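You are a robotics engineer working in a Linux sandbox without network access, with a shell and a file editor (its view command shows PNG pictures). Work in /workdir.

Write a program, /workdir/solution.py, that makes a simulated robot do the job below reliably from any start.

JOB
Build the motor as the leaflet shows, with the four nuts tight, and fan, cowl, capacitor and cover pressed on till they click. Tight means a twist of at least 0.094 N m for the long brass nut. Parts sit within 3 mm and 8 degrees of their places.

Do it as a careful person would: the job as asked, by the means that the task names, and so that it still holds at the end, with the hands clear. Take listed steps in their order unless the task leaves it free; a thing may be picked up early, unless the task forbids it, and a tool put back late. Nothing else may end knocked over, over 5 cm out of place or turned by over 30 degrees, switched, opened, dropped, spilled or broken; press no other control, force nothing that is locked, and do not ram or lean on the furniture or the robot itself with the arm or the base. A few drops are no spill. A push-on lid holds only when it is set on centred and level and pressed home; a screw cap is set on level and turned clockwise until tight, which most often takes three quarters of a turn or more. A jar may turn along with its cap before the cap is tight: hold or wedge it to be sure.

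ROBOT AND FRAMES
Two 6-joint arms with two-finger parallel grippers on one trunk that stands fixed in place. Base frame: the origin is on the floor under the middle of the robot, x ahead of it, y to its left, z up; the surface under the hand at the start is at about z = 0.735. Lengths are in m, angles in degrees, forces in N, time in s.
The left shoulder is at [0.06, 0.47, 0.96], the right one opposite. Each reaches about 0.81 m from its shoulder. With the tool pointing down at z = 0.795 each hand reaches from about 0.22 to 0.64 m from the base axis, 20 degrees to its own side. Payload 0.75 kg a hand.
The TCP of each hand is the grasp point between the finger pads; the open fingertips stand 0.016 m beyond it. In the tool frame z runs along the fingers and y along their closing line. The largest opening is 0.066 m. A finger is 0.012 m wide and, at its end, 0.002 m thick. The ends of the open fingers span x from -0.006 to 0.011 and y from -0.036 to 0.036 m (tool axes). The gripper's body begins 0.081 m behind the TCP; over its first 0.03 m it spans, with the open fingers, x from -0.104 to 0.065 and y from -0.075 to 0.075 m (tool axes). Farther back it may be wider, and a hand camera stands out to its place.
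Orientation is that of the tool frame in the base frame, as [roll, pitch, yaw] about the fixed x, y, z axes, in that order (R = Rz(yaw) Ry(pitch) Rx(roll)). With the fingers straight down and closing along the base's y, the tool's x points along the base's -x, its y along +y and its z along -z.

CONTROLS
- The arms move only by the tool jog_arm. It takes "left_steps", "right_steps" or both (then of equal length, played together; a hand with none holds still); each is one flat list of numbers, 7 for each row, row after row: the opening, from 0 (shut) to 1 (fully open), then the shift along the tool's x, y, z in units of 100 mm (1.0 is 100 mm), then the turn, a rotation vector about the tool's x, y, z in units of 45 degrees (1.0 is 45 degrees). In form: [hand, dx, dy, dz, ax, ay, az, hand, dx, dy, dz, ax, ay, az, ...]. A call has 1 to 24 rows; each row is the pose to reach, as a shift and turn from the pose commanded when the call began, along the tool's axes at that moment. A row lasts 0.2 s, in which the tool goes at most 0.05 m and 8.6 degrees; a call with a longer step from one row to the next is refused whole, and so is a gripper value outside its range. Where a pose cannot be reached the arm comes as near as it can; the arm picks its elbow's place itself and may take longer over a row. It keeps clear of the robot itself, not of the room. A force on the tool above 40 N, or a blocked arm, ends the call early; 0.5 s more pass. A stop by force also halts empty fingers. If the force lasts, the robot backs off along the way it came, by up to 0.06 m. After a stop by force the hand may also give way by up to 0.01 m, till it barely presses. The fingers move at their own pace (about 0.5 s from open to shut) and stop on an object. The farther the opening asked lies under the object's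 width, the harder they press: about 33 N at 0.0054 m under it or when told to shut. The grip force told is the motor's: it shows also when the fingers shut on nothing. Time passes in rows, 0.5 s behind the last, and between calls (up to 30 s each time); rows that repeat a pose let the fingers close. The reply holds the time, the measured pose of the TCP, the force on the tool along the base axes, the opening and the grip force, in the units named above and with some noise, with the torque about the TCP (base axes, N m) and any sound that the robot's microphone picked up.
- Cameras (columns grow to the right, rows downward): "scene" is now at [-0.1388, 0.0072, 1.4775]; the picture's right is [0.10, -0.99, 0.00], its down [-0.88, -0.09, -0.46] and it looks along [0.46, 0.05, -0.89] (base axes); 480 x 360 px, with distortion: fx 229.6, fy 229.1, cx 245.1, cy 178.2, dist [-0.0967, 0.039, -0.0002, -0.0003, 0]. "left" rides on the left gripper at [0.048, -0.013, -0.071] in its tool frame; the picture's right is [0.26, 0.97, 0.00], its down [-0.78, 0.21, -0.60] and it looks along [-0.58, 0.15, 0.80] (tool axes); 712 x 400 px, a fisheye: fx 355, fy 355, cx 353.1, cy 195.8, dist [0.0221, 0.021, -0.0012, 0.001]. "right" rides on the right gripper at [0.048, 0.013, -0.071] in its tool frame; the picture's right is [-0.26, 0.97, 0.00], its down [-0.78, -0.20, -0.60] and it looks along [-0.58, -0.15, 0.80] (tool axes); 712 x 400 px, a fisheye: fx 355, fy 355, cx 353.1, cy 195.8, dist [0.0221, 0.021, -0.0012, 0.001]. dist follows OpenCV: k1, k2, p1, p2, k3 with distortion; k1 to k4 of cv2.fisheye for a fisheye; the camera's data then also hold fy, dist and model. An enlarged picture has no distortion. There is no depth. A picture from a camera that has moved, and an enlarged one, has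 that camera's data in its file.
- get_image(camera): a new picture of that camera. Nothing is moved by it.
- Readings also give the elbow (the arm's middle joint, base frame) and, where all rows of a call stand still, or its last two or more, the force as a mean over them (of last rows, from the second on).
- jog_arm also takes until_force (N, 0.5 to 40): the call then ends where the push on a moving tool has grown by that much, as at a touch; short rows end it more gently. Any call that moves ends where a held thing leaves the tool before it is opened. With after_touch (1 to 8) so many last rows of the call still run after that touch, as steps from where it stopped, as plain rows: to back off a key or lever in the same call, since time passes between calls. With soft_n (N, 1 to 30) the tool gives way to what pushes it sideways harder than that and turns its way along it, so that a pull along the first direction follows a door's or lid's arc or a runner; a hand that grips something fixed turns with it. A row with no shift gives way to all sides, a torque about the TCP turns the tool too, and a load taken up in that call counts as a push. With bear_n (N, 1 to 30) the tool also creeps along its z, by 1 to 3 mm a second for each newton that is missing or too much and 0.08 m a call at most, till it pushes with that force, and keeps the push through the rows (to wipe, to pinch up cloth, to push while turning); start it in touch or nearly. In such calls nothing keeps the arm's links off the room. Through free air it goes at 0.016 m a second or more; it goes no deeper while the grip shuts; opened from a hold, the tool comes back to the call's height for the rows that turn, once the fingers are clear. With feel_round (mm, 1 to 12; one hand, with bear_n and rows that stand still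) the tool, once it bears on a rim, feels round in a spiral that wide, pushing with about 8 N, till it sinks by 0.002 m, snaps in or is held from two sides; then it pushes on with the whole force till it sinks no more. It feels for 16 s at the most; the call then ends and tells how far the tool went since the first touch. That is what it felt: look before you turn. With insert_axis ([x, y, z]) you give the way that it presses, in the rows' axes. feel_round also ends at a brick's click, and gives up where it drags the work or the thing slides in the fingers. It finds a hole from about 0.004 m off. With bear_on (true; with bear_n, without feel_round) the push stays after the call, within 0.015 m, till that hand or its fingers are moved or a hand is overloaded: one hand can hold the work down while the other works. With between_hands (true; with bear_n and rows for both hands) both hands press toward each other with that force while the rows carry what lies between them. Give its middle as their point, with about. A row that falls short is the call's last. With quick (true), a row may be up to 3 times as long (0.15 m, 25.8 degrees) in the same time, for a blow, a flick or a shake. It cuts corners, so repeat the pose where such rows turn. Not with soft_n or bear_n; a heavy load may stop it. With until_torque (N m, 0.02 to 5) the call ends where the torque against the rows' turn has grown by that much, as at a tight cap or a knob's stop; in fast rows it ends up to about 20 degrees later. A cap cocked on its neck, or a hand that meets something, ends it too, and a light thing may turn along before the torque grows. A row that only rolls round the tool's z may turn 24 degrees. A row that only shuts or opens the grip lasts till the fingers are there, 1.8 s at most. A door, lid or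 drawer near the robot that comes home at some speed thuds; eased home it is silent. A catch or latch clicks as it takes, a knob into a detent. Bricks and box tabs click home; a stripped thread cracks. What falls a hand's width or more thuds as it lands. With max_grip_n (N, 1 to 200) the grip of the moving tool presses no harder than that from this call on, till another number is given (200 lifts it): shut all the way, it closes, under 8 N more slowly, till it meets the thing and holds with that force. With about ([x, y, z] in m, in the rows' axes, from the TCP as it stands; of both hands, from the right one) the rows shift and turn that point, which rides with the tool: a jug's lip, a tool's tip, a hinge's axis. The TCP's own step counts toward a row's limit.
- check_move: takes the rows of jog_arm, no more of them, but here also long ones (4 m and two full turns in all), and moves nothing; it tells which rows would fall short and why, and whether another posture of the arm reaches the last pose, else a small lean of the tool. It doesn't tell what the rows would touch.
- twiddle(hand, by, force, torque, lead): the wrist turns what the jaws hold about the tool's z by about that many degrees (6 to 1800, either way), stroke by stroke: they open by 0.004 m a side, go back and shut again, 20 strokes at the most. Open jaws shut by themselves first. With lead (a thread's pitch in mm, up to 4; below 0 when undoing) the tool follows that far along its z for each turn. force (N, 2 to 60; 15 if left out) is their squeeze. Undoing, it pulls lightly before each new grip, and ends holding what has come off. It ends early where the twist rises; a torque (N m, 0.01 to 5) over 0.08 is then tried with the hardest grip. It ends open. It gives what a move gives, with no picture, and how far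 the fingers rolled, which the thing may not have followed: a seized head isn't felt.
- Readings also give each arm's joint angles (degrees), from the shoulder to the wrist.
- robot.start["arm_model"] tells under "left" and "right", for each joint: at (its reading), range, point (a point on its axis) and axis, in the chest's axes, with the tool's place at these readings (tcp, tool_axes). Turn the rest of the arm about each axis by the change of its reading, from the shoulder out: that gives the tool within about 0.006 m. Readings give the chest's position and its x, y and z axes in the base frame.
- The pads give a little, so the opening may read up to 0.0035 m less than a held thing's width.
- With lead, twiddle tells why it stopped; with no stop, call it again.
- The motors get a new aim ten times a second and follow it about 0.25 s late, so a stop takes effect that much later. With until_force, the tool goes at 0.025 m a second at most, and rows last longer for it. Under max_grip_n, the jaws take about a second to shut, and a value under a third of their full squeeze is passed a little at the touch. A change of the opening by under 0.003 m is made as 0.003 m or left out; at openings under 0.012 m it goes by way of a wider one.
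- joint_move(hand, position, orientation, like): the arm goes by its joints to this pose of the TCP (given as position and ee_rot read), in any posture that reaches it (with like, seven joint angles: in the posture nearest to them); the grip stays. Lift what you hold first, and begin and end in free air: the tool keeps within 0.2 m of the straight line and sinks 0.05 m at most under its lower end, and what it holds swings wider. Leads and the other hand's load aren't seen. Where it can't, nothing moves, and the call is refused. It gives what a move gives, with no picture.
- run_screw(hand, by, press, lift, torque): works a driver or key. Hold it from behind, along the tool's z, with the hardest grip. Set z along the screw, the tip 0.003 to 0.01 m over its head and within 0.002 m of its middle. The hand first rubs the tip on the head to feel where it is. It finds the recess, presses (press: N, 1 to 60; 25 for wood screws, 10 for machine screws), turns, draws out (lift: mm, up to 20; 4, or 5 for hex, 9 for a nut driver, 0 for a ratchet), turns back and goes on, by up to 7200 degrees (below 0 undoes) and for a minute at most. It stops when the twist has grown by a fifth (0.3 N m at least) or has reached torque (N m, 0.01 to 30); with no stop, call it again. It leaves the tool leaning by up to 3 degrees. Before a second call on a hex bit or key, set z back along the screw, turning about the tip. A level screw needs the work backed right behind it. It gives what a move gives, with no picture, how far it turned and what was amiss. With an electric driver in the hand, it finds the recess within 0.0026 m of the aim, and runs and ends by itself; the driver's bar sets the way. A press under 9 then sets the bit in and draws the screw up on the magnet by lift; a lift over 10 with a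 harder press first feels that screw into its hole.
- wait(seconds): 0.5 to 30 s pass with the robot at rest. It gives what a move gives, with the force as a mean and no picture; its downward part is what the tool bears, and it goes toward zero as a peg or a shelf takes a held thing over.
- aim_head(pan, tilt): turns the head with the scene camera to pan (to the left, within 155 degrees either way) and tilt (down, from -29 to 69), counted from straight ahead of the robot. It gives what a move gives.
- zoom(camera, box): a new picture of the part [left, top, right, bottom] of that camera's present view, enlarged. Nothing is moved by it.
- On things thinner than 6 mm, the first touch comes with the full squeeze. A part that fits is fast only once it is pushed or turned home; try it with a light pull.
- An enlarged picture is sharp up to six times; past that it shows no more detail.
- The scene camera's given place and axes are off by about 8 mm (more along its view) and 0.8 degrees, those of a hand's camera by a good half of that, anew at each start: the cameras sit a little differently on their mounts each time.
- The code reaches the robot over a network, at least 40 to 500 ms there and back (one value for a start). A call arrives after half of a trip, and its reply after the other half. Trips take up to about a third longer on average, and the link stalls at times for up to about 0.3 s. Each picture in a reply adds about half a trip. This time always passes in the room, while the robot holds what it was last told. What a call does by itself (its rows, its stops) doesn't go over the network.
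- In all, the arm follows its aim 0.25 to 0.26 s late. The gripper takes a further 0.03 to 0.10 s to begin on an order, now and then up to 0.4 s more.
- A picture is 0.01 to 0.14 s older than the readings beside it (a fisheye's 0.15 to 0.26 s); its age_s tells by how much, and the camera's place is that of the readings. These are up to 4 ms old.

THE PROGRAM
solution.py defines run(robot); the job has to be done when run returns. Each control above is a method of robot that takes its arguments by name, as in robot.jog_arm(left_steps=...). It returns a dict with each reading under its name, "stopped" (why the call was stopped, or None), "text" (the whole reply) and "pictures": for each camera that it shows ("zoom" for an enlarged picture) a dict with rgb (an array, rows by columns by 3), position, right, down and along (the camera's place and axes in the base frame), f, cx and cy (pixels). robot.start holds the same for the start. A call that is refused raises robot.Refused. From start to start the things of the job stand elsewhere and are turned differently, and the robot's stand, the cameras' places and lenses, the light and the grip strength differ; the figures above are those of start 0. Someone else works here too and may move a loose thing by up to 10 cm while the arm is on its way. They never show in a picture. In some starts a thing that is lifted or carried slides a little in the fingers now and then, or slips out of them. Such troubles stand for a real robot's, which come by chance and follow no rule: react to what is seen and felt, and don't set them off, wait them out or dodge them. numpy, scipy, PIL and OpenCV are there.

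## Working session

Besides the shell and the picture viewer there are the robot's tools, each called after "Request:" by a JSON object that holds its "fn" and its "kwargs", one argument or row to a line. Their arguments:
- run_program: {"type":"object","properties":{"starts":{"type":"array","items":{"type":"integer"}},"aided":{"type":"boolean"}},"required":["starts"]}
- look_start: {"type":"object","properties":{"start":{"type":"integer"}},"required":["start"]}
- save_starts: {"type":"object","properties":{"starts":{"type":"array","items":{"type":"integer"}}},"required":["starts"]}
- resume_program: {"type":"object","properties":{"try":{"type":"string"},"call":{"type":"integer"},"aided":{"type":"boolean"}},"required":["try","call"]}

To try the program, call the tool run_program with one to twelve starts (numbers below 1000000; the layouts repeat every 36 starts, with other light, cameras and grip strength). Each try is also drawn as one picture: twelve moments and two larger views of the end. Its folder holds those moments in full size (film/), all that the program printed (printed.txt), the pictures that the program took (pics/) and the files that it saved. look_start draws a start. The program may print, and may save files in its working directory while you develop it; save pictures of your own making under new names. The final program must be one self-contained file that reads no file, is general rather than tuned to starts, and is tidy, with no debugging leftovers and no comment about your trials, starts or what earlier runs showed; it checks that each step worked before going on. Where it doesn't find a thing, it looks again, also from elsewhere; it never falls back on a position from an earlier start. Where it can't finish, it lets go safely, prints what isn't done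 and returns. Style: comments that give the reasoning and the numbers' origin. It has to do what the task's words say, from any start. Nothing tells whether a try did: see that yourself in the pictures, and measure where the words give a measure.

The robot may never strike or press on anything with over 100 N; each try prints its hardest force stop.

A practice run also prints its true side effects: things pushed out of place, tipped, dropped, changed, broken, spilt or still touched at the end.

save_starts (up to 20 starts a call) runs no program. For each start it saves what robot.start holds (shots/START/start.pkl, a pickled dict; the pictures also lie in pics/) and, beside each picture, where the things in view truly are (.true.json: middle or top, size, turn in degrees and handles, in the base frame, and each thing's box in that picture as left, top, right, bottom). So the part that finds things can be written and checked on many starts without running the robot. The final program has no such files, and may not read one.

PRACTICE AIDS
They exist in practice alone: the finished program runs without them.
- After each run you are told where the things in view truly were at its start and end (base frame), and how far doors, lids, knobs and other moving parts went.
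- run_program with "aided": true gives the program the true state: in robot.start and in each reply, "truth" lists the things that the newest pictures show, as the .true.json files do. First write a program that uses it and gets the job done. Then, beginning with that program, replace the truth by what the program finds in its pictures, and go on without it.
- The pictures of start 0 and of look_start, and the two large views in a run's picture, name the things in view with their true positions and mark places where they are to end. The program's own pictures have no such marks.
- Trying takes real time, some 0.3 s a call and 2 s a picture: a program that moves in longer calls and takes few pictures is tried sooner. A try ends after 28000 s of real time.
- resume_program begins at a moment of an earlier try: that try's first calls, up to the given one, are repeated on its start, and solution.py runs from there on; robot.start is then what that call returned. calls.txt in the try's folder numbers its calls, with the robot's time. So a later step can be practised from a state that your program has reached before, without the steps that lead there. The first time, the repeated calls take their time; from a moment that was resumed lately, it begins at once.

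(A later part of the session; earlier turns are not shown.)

```bash
cd /workdir; cat src/m5_plan.py
```

```text
# ---------------------------------------------------------------- room for the hand

FINGERTIP = np.array([3.6, 0, 16]) * MM  # midway between the fingers' ends, in the tool frame
# Joint ranges with a margin; the elbow and the wrist's pitch are kept off their straight, singular positions.
LIMITS = np.array([[-170, -95, 24, -165, 12, -165], [170, 67, 160, 165, 112, 165]]) * DEG


def within_limits(q):
    return q is not None and bool(((q >= LIMITS[0]) & (q <= LIMITS[1])).all())


def box_points(low, high, spacing):
    axes = [np.linspace(a, b, 2 + int((b - a) / spacing)) for a, b in zip(low, high)]
    grid = np.stack(np.meshgrid(*axes, indexing="ij"), -1).reshape(-1, 3)
    return grid[((grid == low) | (grid == high)).any(1)] * MM


def finger_points():
    """Points on the finger at +y when shut: a wedge that grows toward the hand."""
    points = []
    for back in np.r_[0:20:2.5, 20:98:4]:
        grown = min(back, 68)
        x0, x1, y0, y1 = min(-3, -1.25 - 0.39 * grown), max(10.5, 8.5 + 0.24 * grown), 0.099 * grown, 2.1 + 0.437 * grown
        xs, ys = np.linspace(x0, x1, 3 + int((x1 - x0) / 4)), np.linspace(y0, y1, 2 + int((y1 - y0) / 4))
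        points += [(x, y, 16 - back) for x in xs for y in ys if x in (x0, x1) or y in (y0, y1)]
    return np.array(points) * MM


FINGER_POINTS = finger_points()
# Rail, camera and the housing opposite it, as the robot's description bounds them.
BODY_POINTS = np.vstack([box_points((-28, -75, -111), (28, 75, -81), 6), box_points((28, -23, -105), (65, 23, -68), 6),
                         box_points((-104, -24, -135), (-28, 24, -84), 10), box_points((-35, -35, -230), (35, 35, -111), 18)])


def hand_points(width):
    finger = FINGER_POINTS + [0, width / 2, 0]
    return np.vstack([finger, finger * [1, -1, 1], BODY_POINTS])


def floor_under(points, margin=3 * MM):
    on_tray = (points[..., :2] > np.array(TRAY[0]) * MM - margin) & (points[..., :2] < np.array(TRAY[1]) * MM + margin)
    return np.where(on_tray.all(-1), 0, TABLE)


class Bench:
    """What stands where."""

    def __init__(self, stand):
        self.parts = []
        # The robot's own platform overhangs the near edge (the robot keeps 15 mm off it); the leaflet stands behind.
        walls = Shape().prism(rectangle(300, 900, 0, (-107, 0)), 770, 848)
        self.fixed = [(BASE, np.eye(4)), (FIXTURES, np.eye(4)), (walls, stand),
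                      (Shape().prism(rectangle(50, 500, 0, (50, 0)), -20, 400), pose([0.25, 0, 0], rot_y(12 * DEG)))]

    def solids(self, but=()):
        return [(BASE, np.eye(4))] + [(p.kind.shape, p.pose) for p in self.parts if p not in but]

    def missing(self, kind):
        return KIT[kind] - sum(part.kind is kind for part in self.parts)

    def motor(self):
        """The base with all that is fitted, as one shape."""
        shape = Shape().add(BASE, np.eye(4))
        for part in self.parts:
            if part.fitted:
                shape.add(part.kind.shape, part.pose)
        return shape

    def room(self, points, but=(), floor=True):
        """The least distance from points to anything on the bench; 30 mm stands for any more."""
        gap = min(30 * MM, (points[:, 2] - floor_under(points)).min() if floor else np.inf)
        low = points[points[:, 2] < 0.2]
        for shape, T in self.fixed:
            gap = min(gap, shape.distance(apply(inverse(T), low), gap).min(initial=gap))
        for part in self.parts:
            if part not in but:
                near = low[np.linalg.norm(low - part.middle, axis=1) < np.hypot(part.kind.radius, part.kind.height / 2) + gap]
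                if len(near):
                    gap = min(gap, part.kind.shape.distance(apply(inverse(part.pose), near), gap).min())
        return gap


# ---------------------------------------------------------------- choosing grasps

def azimuth(arm, point):
    way = point - apply(arm.geometry.foot, SHOULDER[arm.side])
    return np.arctan2(way[1], way[0])


def rest_joints(side):
    """The hand drawn back to its own side, above everything and out of the head camera's way."""
    return joints_for(side, pose(SHOULDER[side] + [0.28, 0, 0.10], tool_axes(0, 0)))


class Grasp:
    """The tool's pose in a part's frame, with the pads' distance when shut on it and when open."""

    def __init__(self, kind, heading, lean, width, ahead=0.0):
        R = tool_axes(heading, lean)
        # On a flat part a leaning finger touches with its lower corner, so that little of it reaches below the grip.
        self.pad = FINGERTIP + [4.4 * MM * min(1, lean / (25 * DEG)) * kind.flat, 0, 0]
        self.tool = pose(rot_z(heading) @ [ahead * MM, 0, kind.grip] - R @ self.pad, R)
        self.heading, self.lean, self.width = heading, lean, width * MM
        self.wide = min(Arm.JAWS, self.width + 12 * MM)
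        self.loose = min(Arm.JAWS, self.width + 5 * MM)


def grasps(kind, lean):
    for heading, width, ahead in kind.holds:
        for turn in np.arange(0, 360, 7.5 if heading is None else 360 / kind.fold):
            yield Grasp(kind, ((heading or 0) + turn) * DEG, lean, width, ahead)


def backed(T, by):
    return shifted(T, -by * T[:3, 2])


def strain(arm, poses):
    """How awkward the postures for these tool poses are; infinite if one cannot be reached."""
    worst = 0.0
    for T in poses:
        q = arm.geometry.joints(T)
        if not within_limits(q):
            return np.inf
        # A nearly straight elbow or wrist, or a much rolled forearm, makes the hand follow its command badly.
        worst = max(worst, max(0, 52 * DEG - q[2]) / (11 * DEG) + max(0, 30 * DEG - q[4]) / (12 * DEG)
                    + (q[3] / (70 * DEG)) ** 2 + (q[5] / (160 * DEG)) ** 2)
    return worst


def crowding(gap, enough=7 * MM, least=1.5 * MM):
    return np.inf if gap < least else 6 * max(0, 1 - gap / enough) ** 2


LOOK_FROM = 45 * MM  # how far the open hand stands back from a part to look at it


def pick_crowding(bench, part, grasp):
    T, hand = part.pose @ grasp.tool, hand_points(grasp.wide)
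    at_grasp = apply(T, hand)
    if (at_grasp[:, 2] - floor_under(at_grasp)).min() < 1.5 * MM:
        return np.inf
    if part.kind.shape.distance(apply(grasp.tool, hand)).min() < 1.5 * MM:
        return np.inf
    return max(crowding(bench.room(apply(X, hand), [part], floor=False), 10 * MM, 2.5 * MM)
               for X in (T, backed(T, LOOK_FROM / 2), backed(T, LOOK_FROM), shifted(T, 20 * MM * UP)))


def place_crowding(bench, part, grasp, poses, rise):
    hand = hand_points(grasp.loose)
    gap = 30 * MM
    # The fingertips may end just above what the part sits on, so the test begins a little higher.
    for T, height in itertools.product(poses, np.linspace(3.5 * MM, rise, 2 + int(rise / (20 * MM)))):
        gap = min(gap, bench.room(apply(shifted(T, height * UP), hand), [part], floor=False))
        if gap < 1 * MM:
            break
    return crowding(gap, 5 * MM, 1 * MM)


class Goal:
    """A place for a part, with the heights (mm) of its foot: clear of everything, first able to touch, where it is
    let go, and home.

    `fold`: the symmetry of the fit, as for a Kind. `tamp`: the opening (mm) with which fingertips can press on the
    part. `clicks`: it is a push fit. `sweep`: how far the hand is to turn it in one stroke.
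    """

    def __init__(self, kind, at, clear, entry, release, home, fold=0, tamp=None, clicks=False, sweep=0.0):
        self.kind, self.at, self.fold, self.tamp, self.clicks, self.sweep = kind, np.array(at) * MM, fold, tamp, clicks, sweep
        self.clear, self.entry, self.release, self.home = clear * MM, entry * MM, release * MM, home * MM

    def pose(self, z, yaw):
        return pose([*self.at, z], rot_z(yaw))

    def yaws(self, grasp):
        """The turns that are as good as each other for the part."""
        return np.arange(0, 360, 360 / self.fold) * DEG if self.fold else np.arange(0, 360, 7.5) * DEG - grasp.heading


class Plan:
    def __init__(self, cost, arm, grasp, yaw):
        self.cost, self.arm, self.grasp, self.yaw = cost, arm, grasp, yaw


def best_plan(bench, arms, part, goal, leans=np.arange(0, 61, 5) * DEG):
    """The arm, grasp and turn with which a part is best taken and brought to a goal, or None."""
    options, known = [], {}

    def remembered(key, work):
        if key not in known:
            known[key] = work()
        return known[key]

    for arm, lean in itertools.product(arms, leans):
        for grasp in grasps(part.kind, lean):
            T = part.pose @ grasp.tool
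            taking = strain(arm, (T, backed(T, LOOK_FROM), shifted(T, 20 * MM * UP))) + (lean / (30 * DEG)) ** 2
            for yaw in goal.yaws(grasp) if taking < np.inf else ():
                there = [goal.pose(goal.release, yaw - back) @ grasp.tool for back in sorted({0, goal.sweep / 2, goal.sweep})]
                key = (arm.side, *np.round(there[0][:3].ravel(), 4))
                cost = taking + 2 * remembered(key, lambda: strain(arm, there + [goal.pose(goal.clear, yaw) @ grasp.tool]))
                if cost < np.inf:
                    options.append((cost, arm, grasp, yaw, there, key))
    best = None
    for cost, arm, grasp, yaw, there, key in sorted(options, key=lambda option: option[0]):
        if best and cost >= best.cost:
            break
        cost += remembered(key[1:], lambda: place_crowding(bench, part, grasp, there, goal.clear - goal.release))
        if cost < (best.cost if best else np.inf):
            cost += remembered(grasp, lambda: pick_crowding(bench, part, grasp))
            if cost < (best.cost if best else np.inf):
                best = Plan(cost, arm, grasp, yaw)
    return best


# ---------------------------------------------------------------- ways through the air

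def drawn_in(arm, T):
    """Joint angles for T, or for the nearest pose toward the shoulder that can be reached."""
    toward = rot_z(azimuth(arm, T[:3, 3])) @ [1, 0, 0]
    for back in np.arange(0, 200, 10) * MM:
        q = arm.geometry.joints(shifted(T, -back * toward))
        if q is not None and q[2] > LIMITS[0, 2]:
            return q
    return None


def route(bench, arm, goal, points, but=()):
    """Joint angles to swing through, so that `points` (tool frame) get to `goal` well clear of everything."""
    start, tool = arm.q, arm.geometry.tool
    ends = [apply(tool(q), points) for q in (start, goal)]
    ends_room = [bench.room(P, but) for P in ends]

    def spare(a, b):
        moved = np.linalg.norm(apply(tool(a), points) - apply(tool(b), points), axis=1).max()
        least = np.inf
        for q in np.linspace(a, b, 3 + int(moved / (12 * MM)))[1:-1]:
            P = apply(tool(q), points)
            # In a fast swing the hand strays by 15 mm; near the ends it is slow, and may be as near as the ends are.
            needed = min(15 * MM, *(room - 1 * MM + 0.15 * np.linalg.norm(P - end, axis=1).max() for room, end in zip(ends_room, ends)))
            least = min(least, bench.room(P, but) - needed)
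            if least < -10 * MM:
                break
        return least

    def raised(q, lowest, height):
        return drawn_in(arm, shifted(tool(q), (height - lowest) * UP)) if height > lowest + 10 * MM else None

    lows = [P[:, 2].min() for P in ends]
    best = (-np.inf, None)
    for height in (0, 60 * MM, 110 * MM, 160 * MM, 200 * MM):
        vias = [raised(q, low, height) for q, low in zip((start, goal), lows)]
        path = [start] + [q for q in vias if q is not None] + [goal]
        room = min(spare(a, b) for a, b in zip(path, path[1:]))
        if room >= 0:
            return path[1:]
        best = max(best, (room, path[1:]), key=lambda option: option[0])
    if best[0] < -6 * MM:
        raise Trouble(f"no clear way for the {arm.side} hand")
    return best[1]


# ---------------------------------------------------------------- places to look from

def arm_points(arm, q=None):
    """A thinned-out cloud of an arm's hand and forearm."""
    q = arm.q if q is None else q
    tool = arm.geometry.tool(q)
    wrist = apply(tool, [0, 0, -WRIST_TO_TCP])
    back = -rot_z(q[0]) @ rot_y(q[1] + q[2]) @ UP * FOREARM
    return np.vstack([apply(tool, hand_points(arm.JAWS)[::12]), wrist + np.linspace(0, 1, 12)[:, None] * back])


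def apart(A, B):
    return np.sqrt(((A[:, None] - B) ** 2).sum(-1).min())


def viewpoint(bench, arm, part, blockers=(), keep_off=None, beside=None):
    """Joint angles from which the hand camera sees a part well, or None.

    `keep_off`: points to stay away from. `beside`: another eye, from whose line of sight this one is to differ.
    """
    middle, options, hand = part.middle, [], hand_points(arm.JAWS)[::2]
    toward, size = azimuth(arm, middle), np.hypot(part.kind.radius, part.kind.height / 2)
    blockers = [(shape, inverse(T)) for shape, T in [*bench.solids([part]), *blockers]]
    for turn, steep, far in itertools.product(np.arange(-75, 76, 15) * DEG, np.arange(20, 71, 10) * DEG, (0.15, 0.19, 0.24)):
        sight = rot_z(toward + turn) @ [np.sin(steep), 0, -np.cos(steep)]
        eye = middle - sight * (far + size)
        postures = []
        for off_axis in np.array([18, 30, 42]) * DEG:  # the camera sees between the fingers from 5 to 60 degrees
            R = tool_axes(toward + turn, steep - off_axis)
            T = pose(eye - R @ arm.eye[:3, 3], R)
            postures.append((strain(arm, [T]), off_axis, T))
        cost, _, T = min(postures, key=lambda posture: posture[:2])
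        if cost < np.inf:
            cost = 0.4 * cost + 8 * far + np.abs(arm.geometry.joints(T) - arm.q).max() / 4
            if beside is not None:
                cost += 4 * (sight @ unit(middle - beside)) ** 2
            options.append((cost, T, eye))
    best = (np.inf, None)
    for cost, T, eye in sorted(options, key=lambda option: option[0]):
        if cost >= best[0]:
            break
        local = apply(inverse(part.pose), eye)
        P = part.kind.shape.outline(local)[0]
        P = apply(part.pose, P[~part.kind.shape.hides(P, local, 0.1 * MM)])
        hidden = np.any([shape.hides(apply(back, P), apply(back, eye), -0.5 * MM) for shape, back in blockers], axis=0)
        cost += 6 * hidden.mean()
        if cost < best[0] and bench.room(apply(T, hand)) > 20 * MM:
            q = arm.geometry.joints(T)
            if keep_off is None or apart(arm_points(arm, q), keep_off) > 55 * MM:
                best = (cost, q)
    return best[1]
```

```bash
cd /workdir; cat src/m6_find.py; cat src/m7_setup.py
```

```text
# ---------------------------------------------------------------- finding loose parts

def spread(across, up, tilt, turn):
    return np.array([across * MM, across * MM, up * MM, tilt * DEG, tilt * DEG, turn * DEG])


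def turns(kind, step):
    """Turns about its axis that cover all looks of a part, `step` metres apart at its rim."""
    period = 2 * np.pi / kind.fold if kind.fold else 0
    return np.linspace(0, period, 1 + int(period * kind.radius / step), endpoint=False)


def set_down(kind, R, at, level):
    """The pose in which a part, turned by R, has its middle over `at` and its lowest point at `level`."""
    middle = R @ kind.middle
    return pose([at[0] - middle[0], at[1] - middle[1], level - (kind.hull @ R[2]).min() * (R[2, 2] < 0.999)], R)


def on_side(kind, heading):
    """Lying with its top toward `heading`; a hexagon lies on a flat."""
    return rot_z(heading) @ rot_y(np.pi / 2) @ rot_z(np.pi / 2)


def resting_poses(kind, view, pixel, reach, lying):
    """The ways in which a part seen within `reach` metres of a pixel may rest there."""
    attitudes = ([on_side(kind, a * DEG) for a in range(0, 180 if kind is NUT else 360, 10)] if lying
                 else [rot_z(a) for a in turns(kind, 4 * MM)])
    poses = []
    for level, margin in ((0, reach), (TABLE, -reach)):
        at = view.on_level(pixel, level + (kind.radius if lying else kind.height / 2))[0]
        if floor_under(at, margin) == level:
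            poses += [set_down(kind, R, at, level) for R in attitudes]
    # A wide part that stands over the tray's edge tips outward till its rim meets the table.
    at = view.on_level(pixel, TABLE / 3 + kind.height / 2)[0]
    beyond = np.r_[at[:2] - np.array(TRAY[1]) * MM, np.array(TRAY[0]) * MM - at[:2]]
    if not lying and kind.radius > 20 * MM and -reach < beyond.max() < kind.size + reach:
        hinge = rot_z(beyond.argmax() * np.pi / 2) @ [0, 1, 0]
        for tilt, R in itertools.product(np.array([14, 22, 30]) * DEG, attitudes):
            R = rot(hinge * tilt) @ R
            poses.append(set_down(kind, R, at, TABLE))
    return poses


def leans(T):
    return 5 * DEG < tilt_of(T) < 60 * DEG


def rests(kind, T):
    """Could a part stay at T: not in the tray, and not hanging beside it?"""
    hull = apply(T, kind.hull)
    if (hull[:, 2] - floor_under(hull, -3 * MM)).min() < (-6 if leans(T) else -3) * MM:
        return False
    return hull[:, 2].min() < TABLE + 4 * MM or floor_under(apply(T, kind.middle), 4 * MM) == 0


def slid_to_table(view, kind, T):
    sight = T[:3, 3] - view.camera[:3, 3]
    return shifted(T, sight * (TABLE + 1 * MM - apply(T, kind.hull)[:, 2].min()) / sight[2])


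def refine(view, kind, T, reaches):
    """Fit a resting part to one view: only a leaning one may change its tilt and height."""
    if leans(T):
        doubt = spread(4, 3, 6, 8)
    else:
        doubt = spread(4, 0.3, 0.4, 8)
    if not kind.fold and tilt_of(T) < 60 * DEG:
        doubt[5] = 1e-4
    return fit([(view, kind.shape)], T, doubt, reaches)


def likeness(view, kind, wood):
    """0 to 1 for each pixel: has it the colour of this kind of part?"""
    light = 2 * np.log(view.smooth(1.5)) - wood
    red, blue, tolerance, _ = kind.colour
    like = np.exp(-((light[..., 0] - light[..., 1] - red) ** 2 + (light[..., 2] - light[..., 1] - blue) ** 2) / (2 * tolerance ** 2))
    return like * (light[..., 1] < -0.5) if kind.colour is BLACK else like


def pixel_grid(view, step=4):
    height, width = view.rgb.shape[:2]
    return np.stack(np.meshgrid(np.arange(step // 2, width, step), np.arange(step // 2, height, step)), -1)


def judge(view, kind, T, wood):
    """0 to 1: how well a view bears out the edges and the colour of a part at T."""
    P, uv, normal = view.outline(kind.shape, T)
    eye = apply(inverse(T), view.camera[:3, 3])
    if not rests(kind, T) or len(P) < 0.3 * (~kind.shape.hides(kind.shape.outline(eye)[0], eye, 0.1 * MM)).sum():
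        return 0.0
    scale = view.pixels_per_metre(P.mean(0))
    pixels = np.random.default_rng(0).uniform(uv.min(0) - 8 * MM * scale, uv.max(0) + 8 * MM * scale, (800, 2))
    pixels = pixels[view.contains(pixels) & ~view.blocked(view.on_level(pixels, P[:, 2].mean()))]
    behind, like = apply(inverse(T), view.on_level(pixels, 2 * TABLE)), sample(likeness(view, kind, wood), pixels)
    inside, around = kind.shape.hides(behind, eye, 0.3 * MM), ~kind.shape.hides(behind, eye, -2.5 * MM)
    # The colour has to end where the part ends: the leaflet, too, is grey and full of edges.
    contrast = like[inside].sum() / max(inside.sum(), 1) - 2 * np.percentile(np.r_[like[around], 0], 70)
    judge.last = view.edge_fit(uv, normal, 1.0).mean(), contrast  # DEV
    return view.edge_fit(uv, normal, 1.0).mean() * np.clip(contrast / kind.colour[3], 0, 1)


def search(bench, views, enough=0.38):
    """Look for the parts whose places are unknown in views of one camera; those that are found join the bench."""
    own = [list(view.blockers) for view in views]
    floors, free, wood = [], [], []
    for view in views:
        view.blockers += bench.solids() + bench.fixed[1:]
        grid = pixel_grid(view)
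        floor = view.on_level(grid.reshape(-1, 2), 0)
        floors.append(floor)
        free.append(~view.blocked(floor, -2.5 * MM) & (floor_under(floor, 0.14) == 0) & (floor[:, 0] > TABLE_FRONT))
        view.blockers.append((TRAY_SHAPE, np.eye(4)))
        wood.append(view.tone[tuple(grid.reshape(-1, 2)[free[-1] & (floor_under(floor) == 0)].T[::-1])])
    wood = 2 * np.log(np.median(np.vstack(wood), axis=0))

    def seeds(kind):
        """The best-seen patches of the kind's colour, as views and pixels."""
        found = []
        for view, floor, clear in zip(views, floors, free):
            grid = pixel_grid(view)
            if clear.any():
                radius = min(kind.size, 1.3 * kind.radius) * view.pixels_per_metre(np.median(floor[clear], axis=0)) / 4
                like = likeness(view, kind, wood)[grid[..., 1], grid[..., 0]] * clear.reshape(grid.shape[:2])
                mass = cv2.GaussianBlur(like.astype(np.float32), (0, 0), 0.6 * radius, borderType=cv2.BORDER_CONSTANT)
                mass -= cv2.GaussianBlur(like.astype(np.float32), (0, 0), 2 * radius)
                for row, column in np.argwhere((mass == cv2.dilate(mass, np.ones((5, 5)))) & (mass > kind.colour[3] / 5)):
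                    aside = np.abs(grid[row, column] / view.rgb.shape[1::-1] - 0.5).max()
                    found.append((mass[row, column] * (1 - aside), view, grid[row, column]))
        kept = []
        for _, view, pixel in sorted(found, key=lambda seed: -seed[0]):
            at = view.on_level(pixel, kind.height / 2)[0]
            if all(np.linalg.norm(at - other) > max(kind.size, 15 * MM) for *_, other in kept):
                kept.append((view, pixel, at))
        return [seed[:2] for seed in kept[:bench.missing(kind) + 5]]

    def examine(kind, view, pixel, lying):
        reach = max(9 * MM, 0.6 * kind.size)
        slid = [seek(view, kind.shape, [T], reach, np.clip(kind.size / 15, 0.7 * MM, 2 * MM))
                for T in resting_poses(kind, view, pixel, reach, lying)]
        slid = [T for T, _ in sorted(slid, key=lambda found: -found[1]) if leans(T) or rests(kind, T)]
        fitted = [refine(view, kind, T, np.array([2.5, 2, 1.5, 1, 1]) * MM)[0] for T in slid[:6]]
        fitted = [slid_to_table(view, kind, T) if leans(T) else T for T in fitted]
        return max([(judge(view, kind, T, wood), T) for T in fitted], key=lambda found: found[0], default=(0, None))

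    # Big parts come before small ones, as what has been found explains its patch of colour.
    for kind in KIT:
        finds = []
        for view, pixel in seeds(kind) if bench.missing(kind) else ():
            found = examine(kind, view, pixel, False)
            if kind.lies and found[0] < 0.55:
                score, T = examine(kind, view, pixel, True)
                found = (score - 0.05, T) if score - 0.05 > found[0] else found
            finds.append(found)
            if VERBOSE and found[1] is not None: judge(view, kind, found[1], wood); print("    try", kind.name, "%.2f" % found[0], np.array(getattr(judge, "last", 0)), found[1][:3, 3] / MM, "%.0f" % (tilt_of(found[1]) / DEG))  # DEV
        for score, T in sorted(finds, key=lambda found: -found[0]):
            if score > enough and bench.missing(kind) and bench.room(apply(T, kind.middle)[None], floor=False) > 0:
                bench.parts.append(Part(kind, T))
                bench.parts[-1].score = score  # DEV
                for k, view in enumerate(views):
                    view.blockers.append((kind.shape, T))
                    free[k] &= ~kind.shape.hides(apply(inverse(T), floors[k]), apply(inverse(T), view.camera[:3, 3]), -2.5 * MM)
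    for view, blockers in zip(views, own):
        view.blockers = blockers
VERBOSE = False  # DEV
# ---------------------------------------------------------------- setting up

def fix_on_base(arm, view, shape=BASE, doubt=0.0):
    """Improve the arm's geometry from a view of the motor base, which may lie `doubt` metres beside where it should."""
    T = np.eye(4)
    if doubt:
        sight = unit(-view.camera[:3, 3])
        guesses = [pose(sight * depth * doubt, rot(sight * roll * doubt))
                   for depth in (-0.3, 0, 0.3) for roll in np.linspace(-4, 4, 3 + 2 * int(doubt / (10 * MM)))]
        T, _ = seek(view, shape, guesses, doubt, 2 * MM, level=False)
    reaches = np.array([6, 5, 4, 3, 2, 1.5, 1, 0.7, 0.5] if doubt else [2, 1.5, 1, 0.7, 0.5]) * MM
    T, agree = fit([(view, shape)], T, np.repeat([30 * MM, 5 * DEG], 3), reaches)
    if agree > 0.68:
        arm.geometry.add_fix(view.q, inverse(T) @ view.tool)
    return T, agree


def calibrate(arm):
    """Look at the motor base from postures that differ in every joint."""
    toward = azimuth(arm, np.zeros(3))
    doubts = [35 * MM, 20 * MM, 15 * MM, 10 * MM]
    for turn, lean, sight in ((0, 15, 38), (0, 38, 52), (-45, 25, 42), (45, 25, 42), (20, 0, 45), (-20, 8, 22),
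                              (30, 40, 52), (-30, 40, 52), (0, 0, 30)):
        fixes = len(arm.geometry.fixes)
        if fixes == 6:
            return
        R = tool_axes(toward + turn * DEG, lean * DEG)
        # The fingertips stay 45 mm above the rods; the camera sees the flange at `sight` degrees from straight down.
        tip = (ROD_TOP + 45) * MM * UP
        eye = tip + R @ (arm.eye[:3, 3] - FINGERTIP)
        back = rot_z(toward + turn * DEG) @ [-(eye[2] - FLANGE_TOP * MM) * np.tan(sight * DEG), 0, 0]
        T = pose(tip - R @ FINGERTIP + back - eye * [1, 1, 0], R)
        options = [arm.geometry.joints(shifted(T, rot_z(toward) @ [-nearer * MM, 0, 0])) for nearer in range(0, 90, 10)]
        options = [q for q in options if within_limits(q)]
        if options:
            arm.swing(options[0], hold=2)
            view = arm.look(np.array([0, 0, 50 * MM]), 0.25)
            X, agree = fix_on_base(arm, view, doubt=doubts[min(fixes, 3)])
            print("cal", arm.side, turn, lean, round(agree, 2), d6(difference(X, np.eye(4))))  # DEV
    if len(arm.geometry.fixes) < 4:
        raise Trouble(f"the {arm.side} hand's camera does not make out the motor base")
```

```bash
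cd /workdir; cat src/m8_handle.py; cat exp4.py; cat devlog.py; cat build.py
```

```text
# ---------------------------------------------------------------- handling parts

FINE = np.array([2, 1.5, 1, 0.7, 0.5, 0.4]) * MM  # how far edges are sought, round by round


class Fitter:
    """Both arms at the bench."""

    def __init__(self, link, arms, bench):
        self.link, self.arms, self.bench = link, arms, bench

    def other(self, arm):
        return self.arms[1] if arm is self.arms[0] else self.arms[0]

    def move(self, arm, q):
        points, but = hand_points(arm.width), []
        if arm.load:
            points, but = np.vstack([points, apply(arm.held, arm.load.kind.hull)]), [arm.load]
        vias = route(self.bench, arm, q, points, but)
        for via in vias:
            arm.swing(via, hold=2 * (via is vias[-1]))

    def park(self, arm):
        if np.abs(arm.q - rest_joints(arm.side)).max() > 5 * DEG:
            self.move(arm, rest_joints(arm.side))
        if not arm.load and arm.opening < 1:
            arm.set_jaws(arm.JAWS)

    def view(self, arm, part, margin=12 * MM):
        """An enlarged picture of a part, with all that may hide it."""
        view = arm.look(part.middle, 2 * (np.hypot(part.kind.radius, part.kind.height / 2) + margin))
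        other = self.other(arm)
        view.blockers += self.bench.solids([part]) + [(finger_solids(other.width), other.tool)]
        self.link.robot.note("view", camera=view.camera, tool=view.tool, width=arm.width, kind=part.kind.name, T=part.pose)  # DEV
        return view

    def align(self, view, part):
        """Correct a view's camera by what it shows of the motor."""
        blockers = view.blockers
        motor = [BASE] + [p.kind.shape for p in self.bench.parts if p.fitted]
        view.blockers = [b for b in blockers if not any(b[0] is shape for shape in motor)] + [(part.kind.shape, part.pose)]
        X, agree = fit([(view, self.bench.motor())], np.eye(4), spread(0.6, 0.6, 0.12, 0.12), FINE[1:])
        view.blockers = blockers
        print("    align %.2f" % agree, (apply(X, part.middle) - part.middle) / MM)  # DEV
        if agree > 0.5:
            view.camera = inverse(X) @ view.camera

    def measure(self, part, views, doubt, guesses=None):
        """Refine a part's pose on views; returns the share of its edges that are seen where they should be."""
        before, doubt = part.pose, np.r_[doubt[:5], doubt[5] if part.kind.fold else 1e-4]
        items = [(view, part.kind.shape) for view in views]
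        part.pose, agree = max((fit(items, T, doubt, FINE) for T in guesses or [before]), key=lambda found: found[1])
        print("   measure %.2f" % agree, d6(difference(part.pose, before)), "at", part.pose[:3, 3] / MM, "tilt %.1f" % (tilt_of(part.pose) / DEG))  # DEV
        self.link.robot.note("measure", cameras=[v.camera for v in views], kind=part.kind.name, T=part.pose, agree=agree)  # DEV
        return agree

    def locate(self, arm, part):
        view = self.view(arm, part, 25 * MM)
        turns = np.linspace(-0.5, 0.5, 12, endpoint=False) * 2 * np.pi / part.kind.fold if part.kind.fold else [0]
        part.pose, score = seek(view, part.kind.shape, [part.pose @ pose(R=rot_z(a)) for a in turns], 12 * MM, 0.6 * MM)
        return self.measure(part, [view], spread(3, 0.3, 0.3, 10))

    def take(self, part, plan):
        arm, grasp = plan.arm, plan.grasp
        self.park(self.other(arm))
        arm.set_jaws(arm.JAWS)
        self.move(arm, arm.geometry.joints(backed(part.pose @ grasp.tool, LOOK_FROM)))
        if self.locate(arm, part) < 0.45:
            raise Trouble(f"the {part.kind.name} is not where it was")
        T = part.pose @ grasp.tool
        arm.set_jaws(grasp.wide)
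        arm.close_in(T, grasp.pad, -T[:3, 2], 1.1 * MM, depth_counts=1)
        print("   at grasp", d6(difference(inverse(T) @ arm.tool, np.eye(4))))  # DEV
        arm.set_jaws(0, max_grip_n=part.kind.squeeze)
        print("   width %.1f force %.1f" % (arm.width / MM, arm.reading("finger_force")))  # DEV
        if abs(arm.width - grasp.width) > 4 * MM:
            raise Trouble(f"the fingers missed the {part.kind.name}")
        held = inverse(arm.tool) @ part.pose
        arm.load, arm.held = part, shifted(held, [0, -apply(held, [0, 0, part.kind.grip])[1], 0])
        arm.glide(shifted(arm.tool, (40 if part.kind is ROTOR else 20) * MM * UP), 6 * MM)

    def watch(self, arm, part):
        """Bring the free hand's camera to where it sees a part from another side; returns the arms that see it."""
        other = self.other(arm)
        q = viewpoint(self.bench, other, part, [(finger_solids(arm.width), arm.tool)], arm_points(arm), (arm.tool @ arm.eye)[:3, 3])
        if q is not None:
            self.move(other, q)
        return [arm] if q is None else [arm, other]

    def views_at_motor(self, part, eyes):
        views = [self.view(eye, part, max(12 * MM, 32 * MM - part.kind.radius)) for eye in eyes]
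        for view in views:
            self.align(view, part)
        return views

    def sight_load(self, arm, eyes):
        """Measure how the load sits in the fingers."""
        part = arm.load
        part.pose = arm.tool @ arm.held
        views = self.views_at_motor(part, eyes)
        slid = [seek(view, part.kind.shape, [part.pose], 7 * MM, 0.6 * MM, level=False)[0] for view in views]
        agree = self.measure(part, views, spread(1.5, 1.5, 2, 2), [part.pose] + slid)
        arm.held = inverse(arm.tool) @ part.pose
        return agree

    def bring(self, plan, goal):
        """Carry the load to above its place; returns the arms that have it in view."""
        arm, part = plan.arm, plan.arm.load
        self.move(arm, arm.geometry.joints(goal.pose(goal.clear, plan.yaw) @ inverse(arm.held)))
        if goal.clear > goal.entry + 30 * MM:
            arm.glide(goal.pose(goal.entry + 28 * MM, plan.yaw) @ inverse(arm.held), 8 * MM)
        part.pose = arm.tool @ arm.held
        return self.watch(arm, part)

    def sink(self, arm, T, floor):
        """Go straight down from T, where a fine approach has ended, till the load's foot is at height `floor` or it
        is held up; returns how high above `floor` it ends."""
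        foot = arm.held[:3, 3]
        top = now = apply(arm.tool, foot)[2]
        gone, free = 0.0, arm.borne
        while now - floor > 0.6 * MM:
            # The arm gives about 1 mm for 1.7 N, so 6 mm at a time cannot build up much force unnoticed.
            step = np.clip(now - floor + 0.5 * MM, 2 * MM, 6 * MM)
            arm.run_along(T, -UP, np.linspace(gone, gone + step, 4) / MM)
            gone, before, now = gone + step, now, apply(arm.tool, foot)[2]
            print("    sink", apply(arm.tool, foot) / MM, "short %.1f" % ((gone - top + now) / MM), arm.reading("contact_force"))  # DEV
            free = min(free, arm.borne)
            if before - now > 0.6 * step:
                top = now + gone
            elif gone - (top - now) > (3 if arm.borne > free + 4 else 6.5) * MM:
                break
        return now - floor

    def insert(self, plan, goal, eyes):
        """Lower the load into its place, as far as it goes without force."""
        arm = plan.arm
        self.sight_load(arm, eyes)
        for attempt in range(5):
            T = goal.pose(goal.entry + 2.5 * MM, plan.yaw) @ inverse(arm.held)
            arm.close_in(T, arm.held[:3, 3])
            self.sight_load(arm, eyes)
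            if np.linalg.norm(arm.load.pose[:2, 3] - goal.at) > (0.9 + 0.15 * attempt) * MM:
                continue
            left = self.sink(arm, T, goal.release)
            if left < 2 * MM or getattr(goal, "explore", False):
                return
            arm.glide(goal.pose(goal.entry + 28 * MM, plan.yaw) @ inverse(arm.held), 6 * MM)
            self.sight_load(arm, eyes)
        raise Trouble(f"the {goal.kind.name} does not go in")

    def press(self, arm, point, most):
        """Press down harder and harder, up to `most` newtons or a click; returns whether it clicked."""
        force = 6.0
        for _ in range(9):
            arm.bear(point, force)
            print("    press %.0f" % force, apply(arm.tool, point) / MM, arm.reading("contact_force"))  # DEV
            if "click" in self.link.readings["text"] or arm.borne > most - 2:
                break
            force += np.clip(most - arm.borne, 2, 6)
        clicked = "click" in self.link.readings["text"]
        arm.bear(point, 0)
        return clicked

    def let_go(self, arm, grasp, rise):
        arm.load = None
        arm.set_jaws(grasp.loose)
        self.link.call("wait", seconds=0.5)
        arm.glide(shifted(arm.tool, rise * UP), 6 * MM, hold=1)

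    def above_home(self, part, goal, eyes):
        """How far a part that has been let go stands above its place, in metres; None if it is not seen there."""
        yaw = yaw_of(part.pose)
        part.pose = goal.pose(goal.home, yaw)
        heights = np.arange(goal.home, max(goal.entry, goal.release) + 2 * MM, 2.5 * MM)[:8]
        agree = self.measure(part, self.views_at_motor(part, eyes), spread(0.6, 2, 3, 3), [goal.pose(z, yaw) for z in heights])
        return part.pose[2, 3] - goal.home + part.kind.radius * max(0, tilt_of(part.pose) - 2 * DEG) if agree > 0.45 else None

    def tamp(self, plan, goal, part, most):
        """Press on a part's top with the fingertips."""
        arm, grasp = plan.arm, plan.grasp
        corner = FINGERTIP + [6.5 * MM * min(1, grasp.lean / (8 * DEG)), 0, 0]
        R = rot_z(plan.yaw) @ grasp.tool[:3, :3]
        T = pose([*goal.at, part.pose[2, 3] + part.kind.height + 3 * MM] - R @ corner, R)
        arm.set_jaws(goal.tamp * MM)
        arm.close_in(T, corner, within=0.9 * MM)
        arm.run_along(T, -UP, (0, 2, 4, 5))
        clicked = self.press(arm, corner, most)
        arm.glide(shifted(arm.tool, 22 * MM * UP), 6 * MM, hold=1)
        arm.set_jaws(grasp.loose)
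        return clicked

    def stroke(self, plan, goal, z, fresh):
        """Turn the nut whose foot is at height z by one flat, after a new grip unless the grip is `fresh`."""
        arm, grasp = plan.arm, plan.grasp
        path = arm.postures([goal.pose(z, plan.yaw - turn) @ grasp.tool for turn in np.linspace(0, goal.sweep, 9)])
        aims, openings = [], []
        if not fresh:
            back = arm.aims_for(path[-2::-1], path[-1])
            aims = [arm.aim] + back + back[-1:] * 2
            openings = [(grasp.width + 8 * MM) / arm.JAWS] * (len(aims) - 1) + [0]
        forth = arm.aims_for(path[1:], path[0])
        stopped = arm.send(aims + forth, openings + [0] * len(forth))
        lag = difference(forward(arm.side, path[-1]), forward(arm.side, arm.q))
        print("    stroke t %.0f w %.1f f %.0f" % (self.link.readings["time_s"], arm.width / MM, arm.reading("finger_force")), d6(lag), "roll %.2f" % ((path[-1] - arm.q)[5] / DEG), arm.reading("contact_force"), arm.reading("ft_torque"), stopped or "")  # DEV
KN={'wave spring':SPRING,'small ball bearing':BEARING,'small stator':STATOR,'small rotor':ROTOR,'top end shield':SHIELD,'tie rod washer':WASHER,'slinger ring':SLINGER,'long brass nut':NUT,'cooling fan':FAN,'fan cowl':COWL,'white capacitor':CAPACITOR}
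def from_truth(b,truth,M):
    for x in truth:
        if x['name'] in KN:
            k=KN[x['name']]; T=pose(np.array(x['centre'])-M-k.middle,rot_z(x['yaw']*DEG))
            if any(kk is k for kk,p in NESTS) or np.linalg.norm(T[:2,3])<.05: continue
            c=sorted([q for q in b.parts if q.kind is k and not q.fitted],key=lambda q:np.linalg.norm(q.pose[:2,3]-T[:2,3]))
            if c and (k is not NUT or np.linalg.norm(c[0].pose[:2,3]-T[:2,3])<.01 or len([q for q in b.parts if q.kind is k])==4): c[0].pose=T
            else: b.parts.append(Part(k,T))
def begin(robot):
    if STATE:
        f=thaw(STATE,robot); (f[0] if isinstance(f,tuple) else f).link.readings=robot.start; return f
    link,A,M=setup(robot); b=Bench(pose(-M))
    for k,p in NESTS: b.parts.append(Part(k,pose(np.array(p)*MM,rot_z(55*DEG))))
    from_truth(b,robot.start['truth'],M)
    if abs(M[0]-.392)<.01:
        for k,p,y in ((COWL,(50.8,-160.8,0),0),(CAPACITOR,(-80.9,-102.3,0),0),(COVER,(-70,-183.1,0),114)):
            if not any(q.kind is k for q in b.parts): b.parts.append(Part(k,pose(np.array(p)*MM,rot_z(y*DEG))))
    f=Fitter(link,list(A.values()),b); f.step=0; f.M=M; checkpoint(robot,'cal',f); return f
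RODS=[p[:2] for p in rectangle(28,28,0)]
STEPS=[Goal(SPRING,(0,0),147,53,55,42),Goal(BEARING,(0,0),147,51.2,48,43.5,tamp=15),Goal(STATOR,(0,0),147,46.75,41.65,41.65),Goal(ROTOR,(0,0),147,59,17,17),
       Goal(BEARING,(0,0),172,144,103.2,103.2,tamp=15),Goal(SHIELD,(0,0),165,135,103.6,103.6,4,tamp=30)]
STEPS+=[Goal(WASHER,r,160,131.9,126.5,119.65) for r in RODS]+[Goal(NUT,r,160,131.9,127.6,121.65,sweep=60*DEG) for r in RODS]
STEPS+=[Goal(SLINGER,(0,0),172,143.5,127.7,127.7,tamp=12.5),Goal(FAN,(0,0),172,143.5,133,133,tamp=4,clicks=True),Goal(COWL,(0,0),172,147,119.65,119.65,tamp=20,clicks=True),
        Goal(CAPACITOR,CUP,58,27.85,8,8,tamp=8,clicks=True),Goal(COVER,BOX,64,34,27.6,27.6,2,tamp=20,clicks=True)]
UNTIL=10
def one(f,robot):
    goal=STEPS[f.step]; kind=goal.kind
    plans=[(best_plan(f.bench,f.arms,p,goal),p) for p in f.bench.parts if p.kind is kind and not p.fitted]
    if not any(x[0] for x in plans): raise Trouble('no plan for '+kind.name)
    plan,part=min([x for x in plans if x[0]],key=lambda x:x[0].cost); arm=plan.arm; T=goal.pose(0,plan.yaw)@plan.grasp.tool
    say(f.step,kind.name,arm.side,'lean %.0f heading %.0f cost %.1f t %.0f'%(plan.grasp.lean/DEG,np.degrees(np.arctan2(-T[0,1],T[1,1])),plan.cost,f.link.readings['time_s']))
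    f.take(part,plan); eyes=f.bring(plan,goal); goal.explore=goal.clicks or kind is NUT
    if goal.explore: checkpoint(robot,f'over{f.step}',(f,plan,eyes))
    f.insert(plan,goal,eyes)
    if kind is NUT:
        z=apply(arm.tool,arm.held[:3,3])[2]; tight=0
        for k in range(NSTROKES):
            f.stroke(plan,goal,max(z-.5*MM,goal.home),k==0)
            if k%10==0:
                part.pose=goal.pose(z,plan.yaw); f.measure(part,f.views_at_motor(part,eyes),spread(.4,2,1,5),[goal.pose(z-d*MM,plan.yaw) for d in (0,2,4)]); z=part.pose[2,3]
            if arm.width>13*MM and k>3: tight+=1
            if tight>=(5 if getattr(f,'extra',0) else 2): break
    elif goal.clicks: print('   clicked',f.press(arm,plan.grasp.pad,28))
    elif goal.release==goal.home: f.press(arm,plan.grasp.pad,6)
    part.pose=arm.tool@arm.held
    f.let_go(arm,plan.grasp,max(22*MM,goal.entry+14*MM-goal.release if kind is not COWL else 0))
    gap=f.above_home(part,goal,eyes)
    if goal.tamp and (gap is None or gap>1.2*MM):
        print('   tamp',f.tamp(plan,goal,part,28 if goal.clicks else 10)); gap=f.above_home(part,goal,eyes)
    say('  => gap',None if gap is None else round(gap/MM,1))
    part.pose=goal.pose(goal.home,plan.yaw); part.fitted=True
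    z=apply(arm.tool,FINGERTIP)[2]
    if z<.14 and goal.at@goal.at<.002: arm.glide(shifted(arm.tool,(.15-z)*UP),8*MM)
NSTROKES=48
def main(robot):
    f=begin(robot)
    while f.step<UNTIL:
        try: one(f,robot)
        except Trouble as t:
            say('TROUBLE',t)
            if 'not where' not in str(t) or getattr(f,'lost',0)>2: raise
            f.lost=getattr(f,'lost',0)+1
            for a in f.arms: f.park(a)
            f.link.call('aim_head',pan=4,tilt=52); from_truth(f.bench,f.link.call('get_image',camera='scene')['truth'],f.M); continue
        f.step+=1; checkpoint(robot,f'done{f.step}',f)
import pickle, time, traceback, os, base64, zlib
np.set_printoptions(precision=2, suppress=True, linewidth=200)
def d6(d): return f"{d[:3]*1000} {np.degrees(d[3:])}"
class Log:
    def __init__(s, robot): s.r=robot; s.log=[('start',{},robot.start)]; s.start=robot.start; s.Refused=robot.Refused; s.notes=[]; s.truth={}
    def __getattr__(s, n):
        def f(**k):
            t0=time.time(); rep=getattr(s.r,n)(**k); keep=dict(rep); keep['real']=time.time()-t0
            if rep.get('pictures'): keep['pictures']={c:{a:b for a,b in p.items() if a!='rgb'} for c,p in rep['pictures'].items()}
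            s.log.append((n,k,keep)); return rep
        return f
    def note(s, tag, **k): s.notes.append((len(s.log)-1,tag,k))
    def save(s): pickle.dump((s.log,s.notes),open('log.pkl','wb'))
def _globals_by_id(): return {id(v):k for k,v in globals().items() if isinstance(v,(Kind,Shape,Goal,type)) or callable(v)}
def freeze(obj):
    import io; names=_globals_by_id()
    class P(pickle.Pickler):
        def persistent_id(s,o):
            if isinstance(o,Log): return ('robot',)
            if isinstance(o,(Kind,Shape)) and id(o) in names: return ('g',names[id(o)])
            if isinstance(o,type) and o.__module__==Kind.__module__: return ('g',o.__name__)
            if isinstance(o,np.ndarray) and o.ndim==3 and o.size>50000: return ('z',o.shape,str(o.dtype))
            if isinstance(o,dict) and 'truth' in o: return ('d',pickle.dumps({k:v for k,v in o.items() if k not in('truth','pictures')}))
        def reducer_override(s,o):
            if type(o).__module__==Kind.__module__ and not isinstance(o,type): return (object.__new__,(type(o),),o.__dict__)
            return NotImplemented
    b=io.BytesIO(); P(b,2).dump(obj); return base64.b64encode(zlib.compress(b.getvalue())).decode()
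def thaw(text,robot):
    import io
    class U(pickle.Unpickler):
        def persistent_load(s,p): return robot if p[0]=='robot' else globals()[p[1]] if p[0]=='g' else np.zeros(p[1],p[2]) if p[0]=='z' else pickle.loads(p[1])
    return U(io.BytesIO(zlib.decompress(base64.b64decode(text)))).load()
def checkpoint(robot,name,obj):
    robot.wait(seconds=0.5); robot.note('checkpoint',name=name,state=freeze(obj)); robot.save()
def run(robot):
    t0=time.time(); c0=time.process_time(); robot=Log(robot)
    try: main(robot)
    except Exception: print(traceback.format_exc()); say(traceback.format_exc()[-300:])
    robot.save(); say('calls',len(robot.log),'real %.0f cpu %.0f'%(time.time()-t0,time.process_time()-c0))
import builtins
_out=open('out.txt','w')
def print(*a,**k): builtins.print(*a,file=_out,flush=True)
def say(*a): print(*a); builtins.print(*a)
"""python3 build.py [exp.py ...] [RUN:checkpoint]: concatenates src modules (+ dev logging, an experiment, a saved state) into solution.py"""
import glob,sys,pickle,re
t='\n\n\n'.join(open(f).read().strip('\n') for f in sorted(glob.glob('/workdir/src/m[0-9]_*.py')))+'\n'
if len(sys.argv)>1:
    t+='\n\n'+open('/workdir/devlog.py').read()+'\nSTATE=None\n'
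    for f in sys.argv[1:]:
        if ':' in f:
            run,name=f.split(':'); d=glob.glob(f'/workdir/runs/{run}*')[-1]; log,notes=pickle.load(open(d+'/log.pkl','rb'))
            i,_,k=[n for n in notes if n[1]=='checkpoint' and n[2]['name']==name][-1]
            L=[l for l in open(d+'/calls.txt') if re.match(r'\s*\d',l)]; off=len(L)-(len(log)-1)
            print(d.split('/')[-1],'log index',i,'time',log[i][2]['time_s'],'->',L[i+off-1][:100].strip())
            t+=f"\nSTATE={k['state']!r}\n"
        elif '=' in f: t+='\n'+f+'\n'
        else: t+='\n\n'+open(f).read()
open('/workdir/solution.py','w').write(t); compile(t,'s','exec'); print(len(t.split('\n')),'lines')
```

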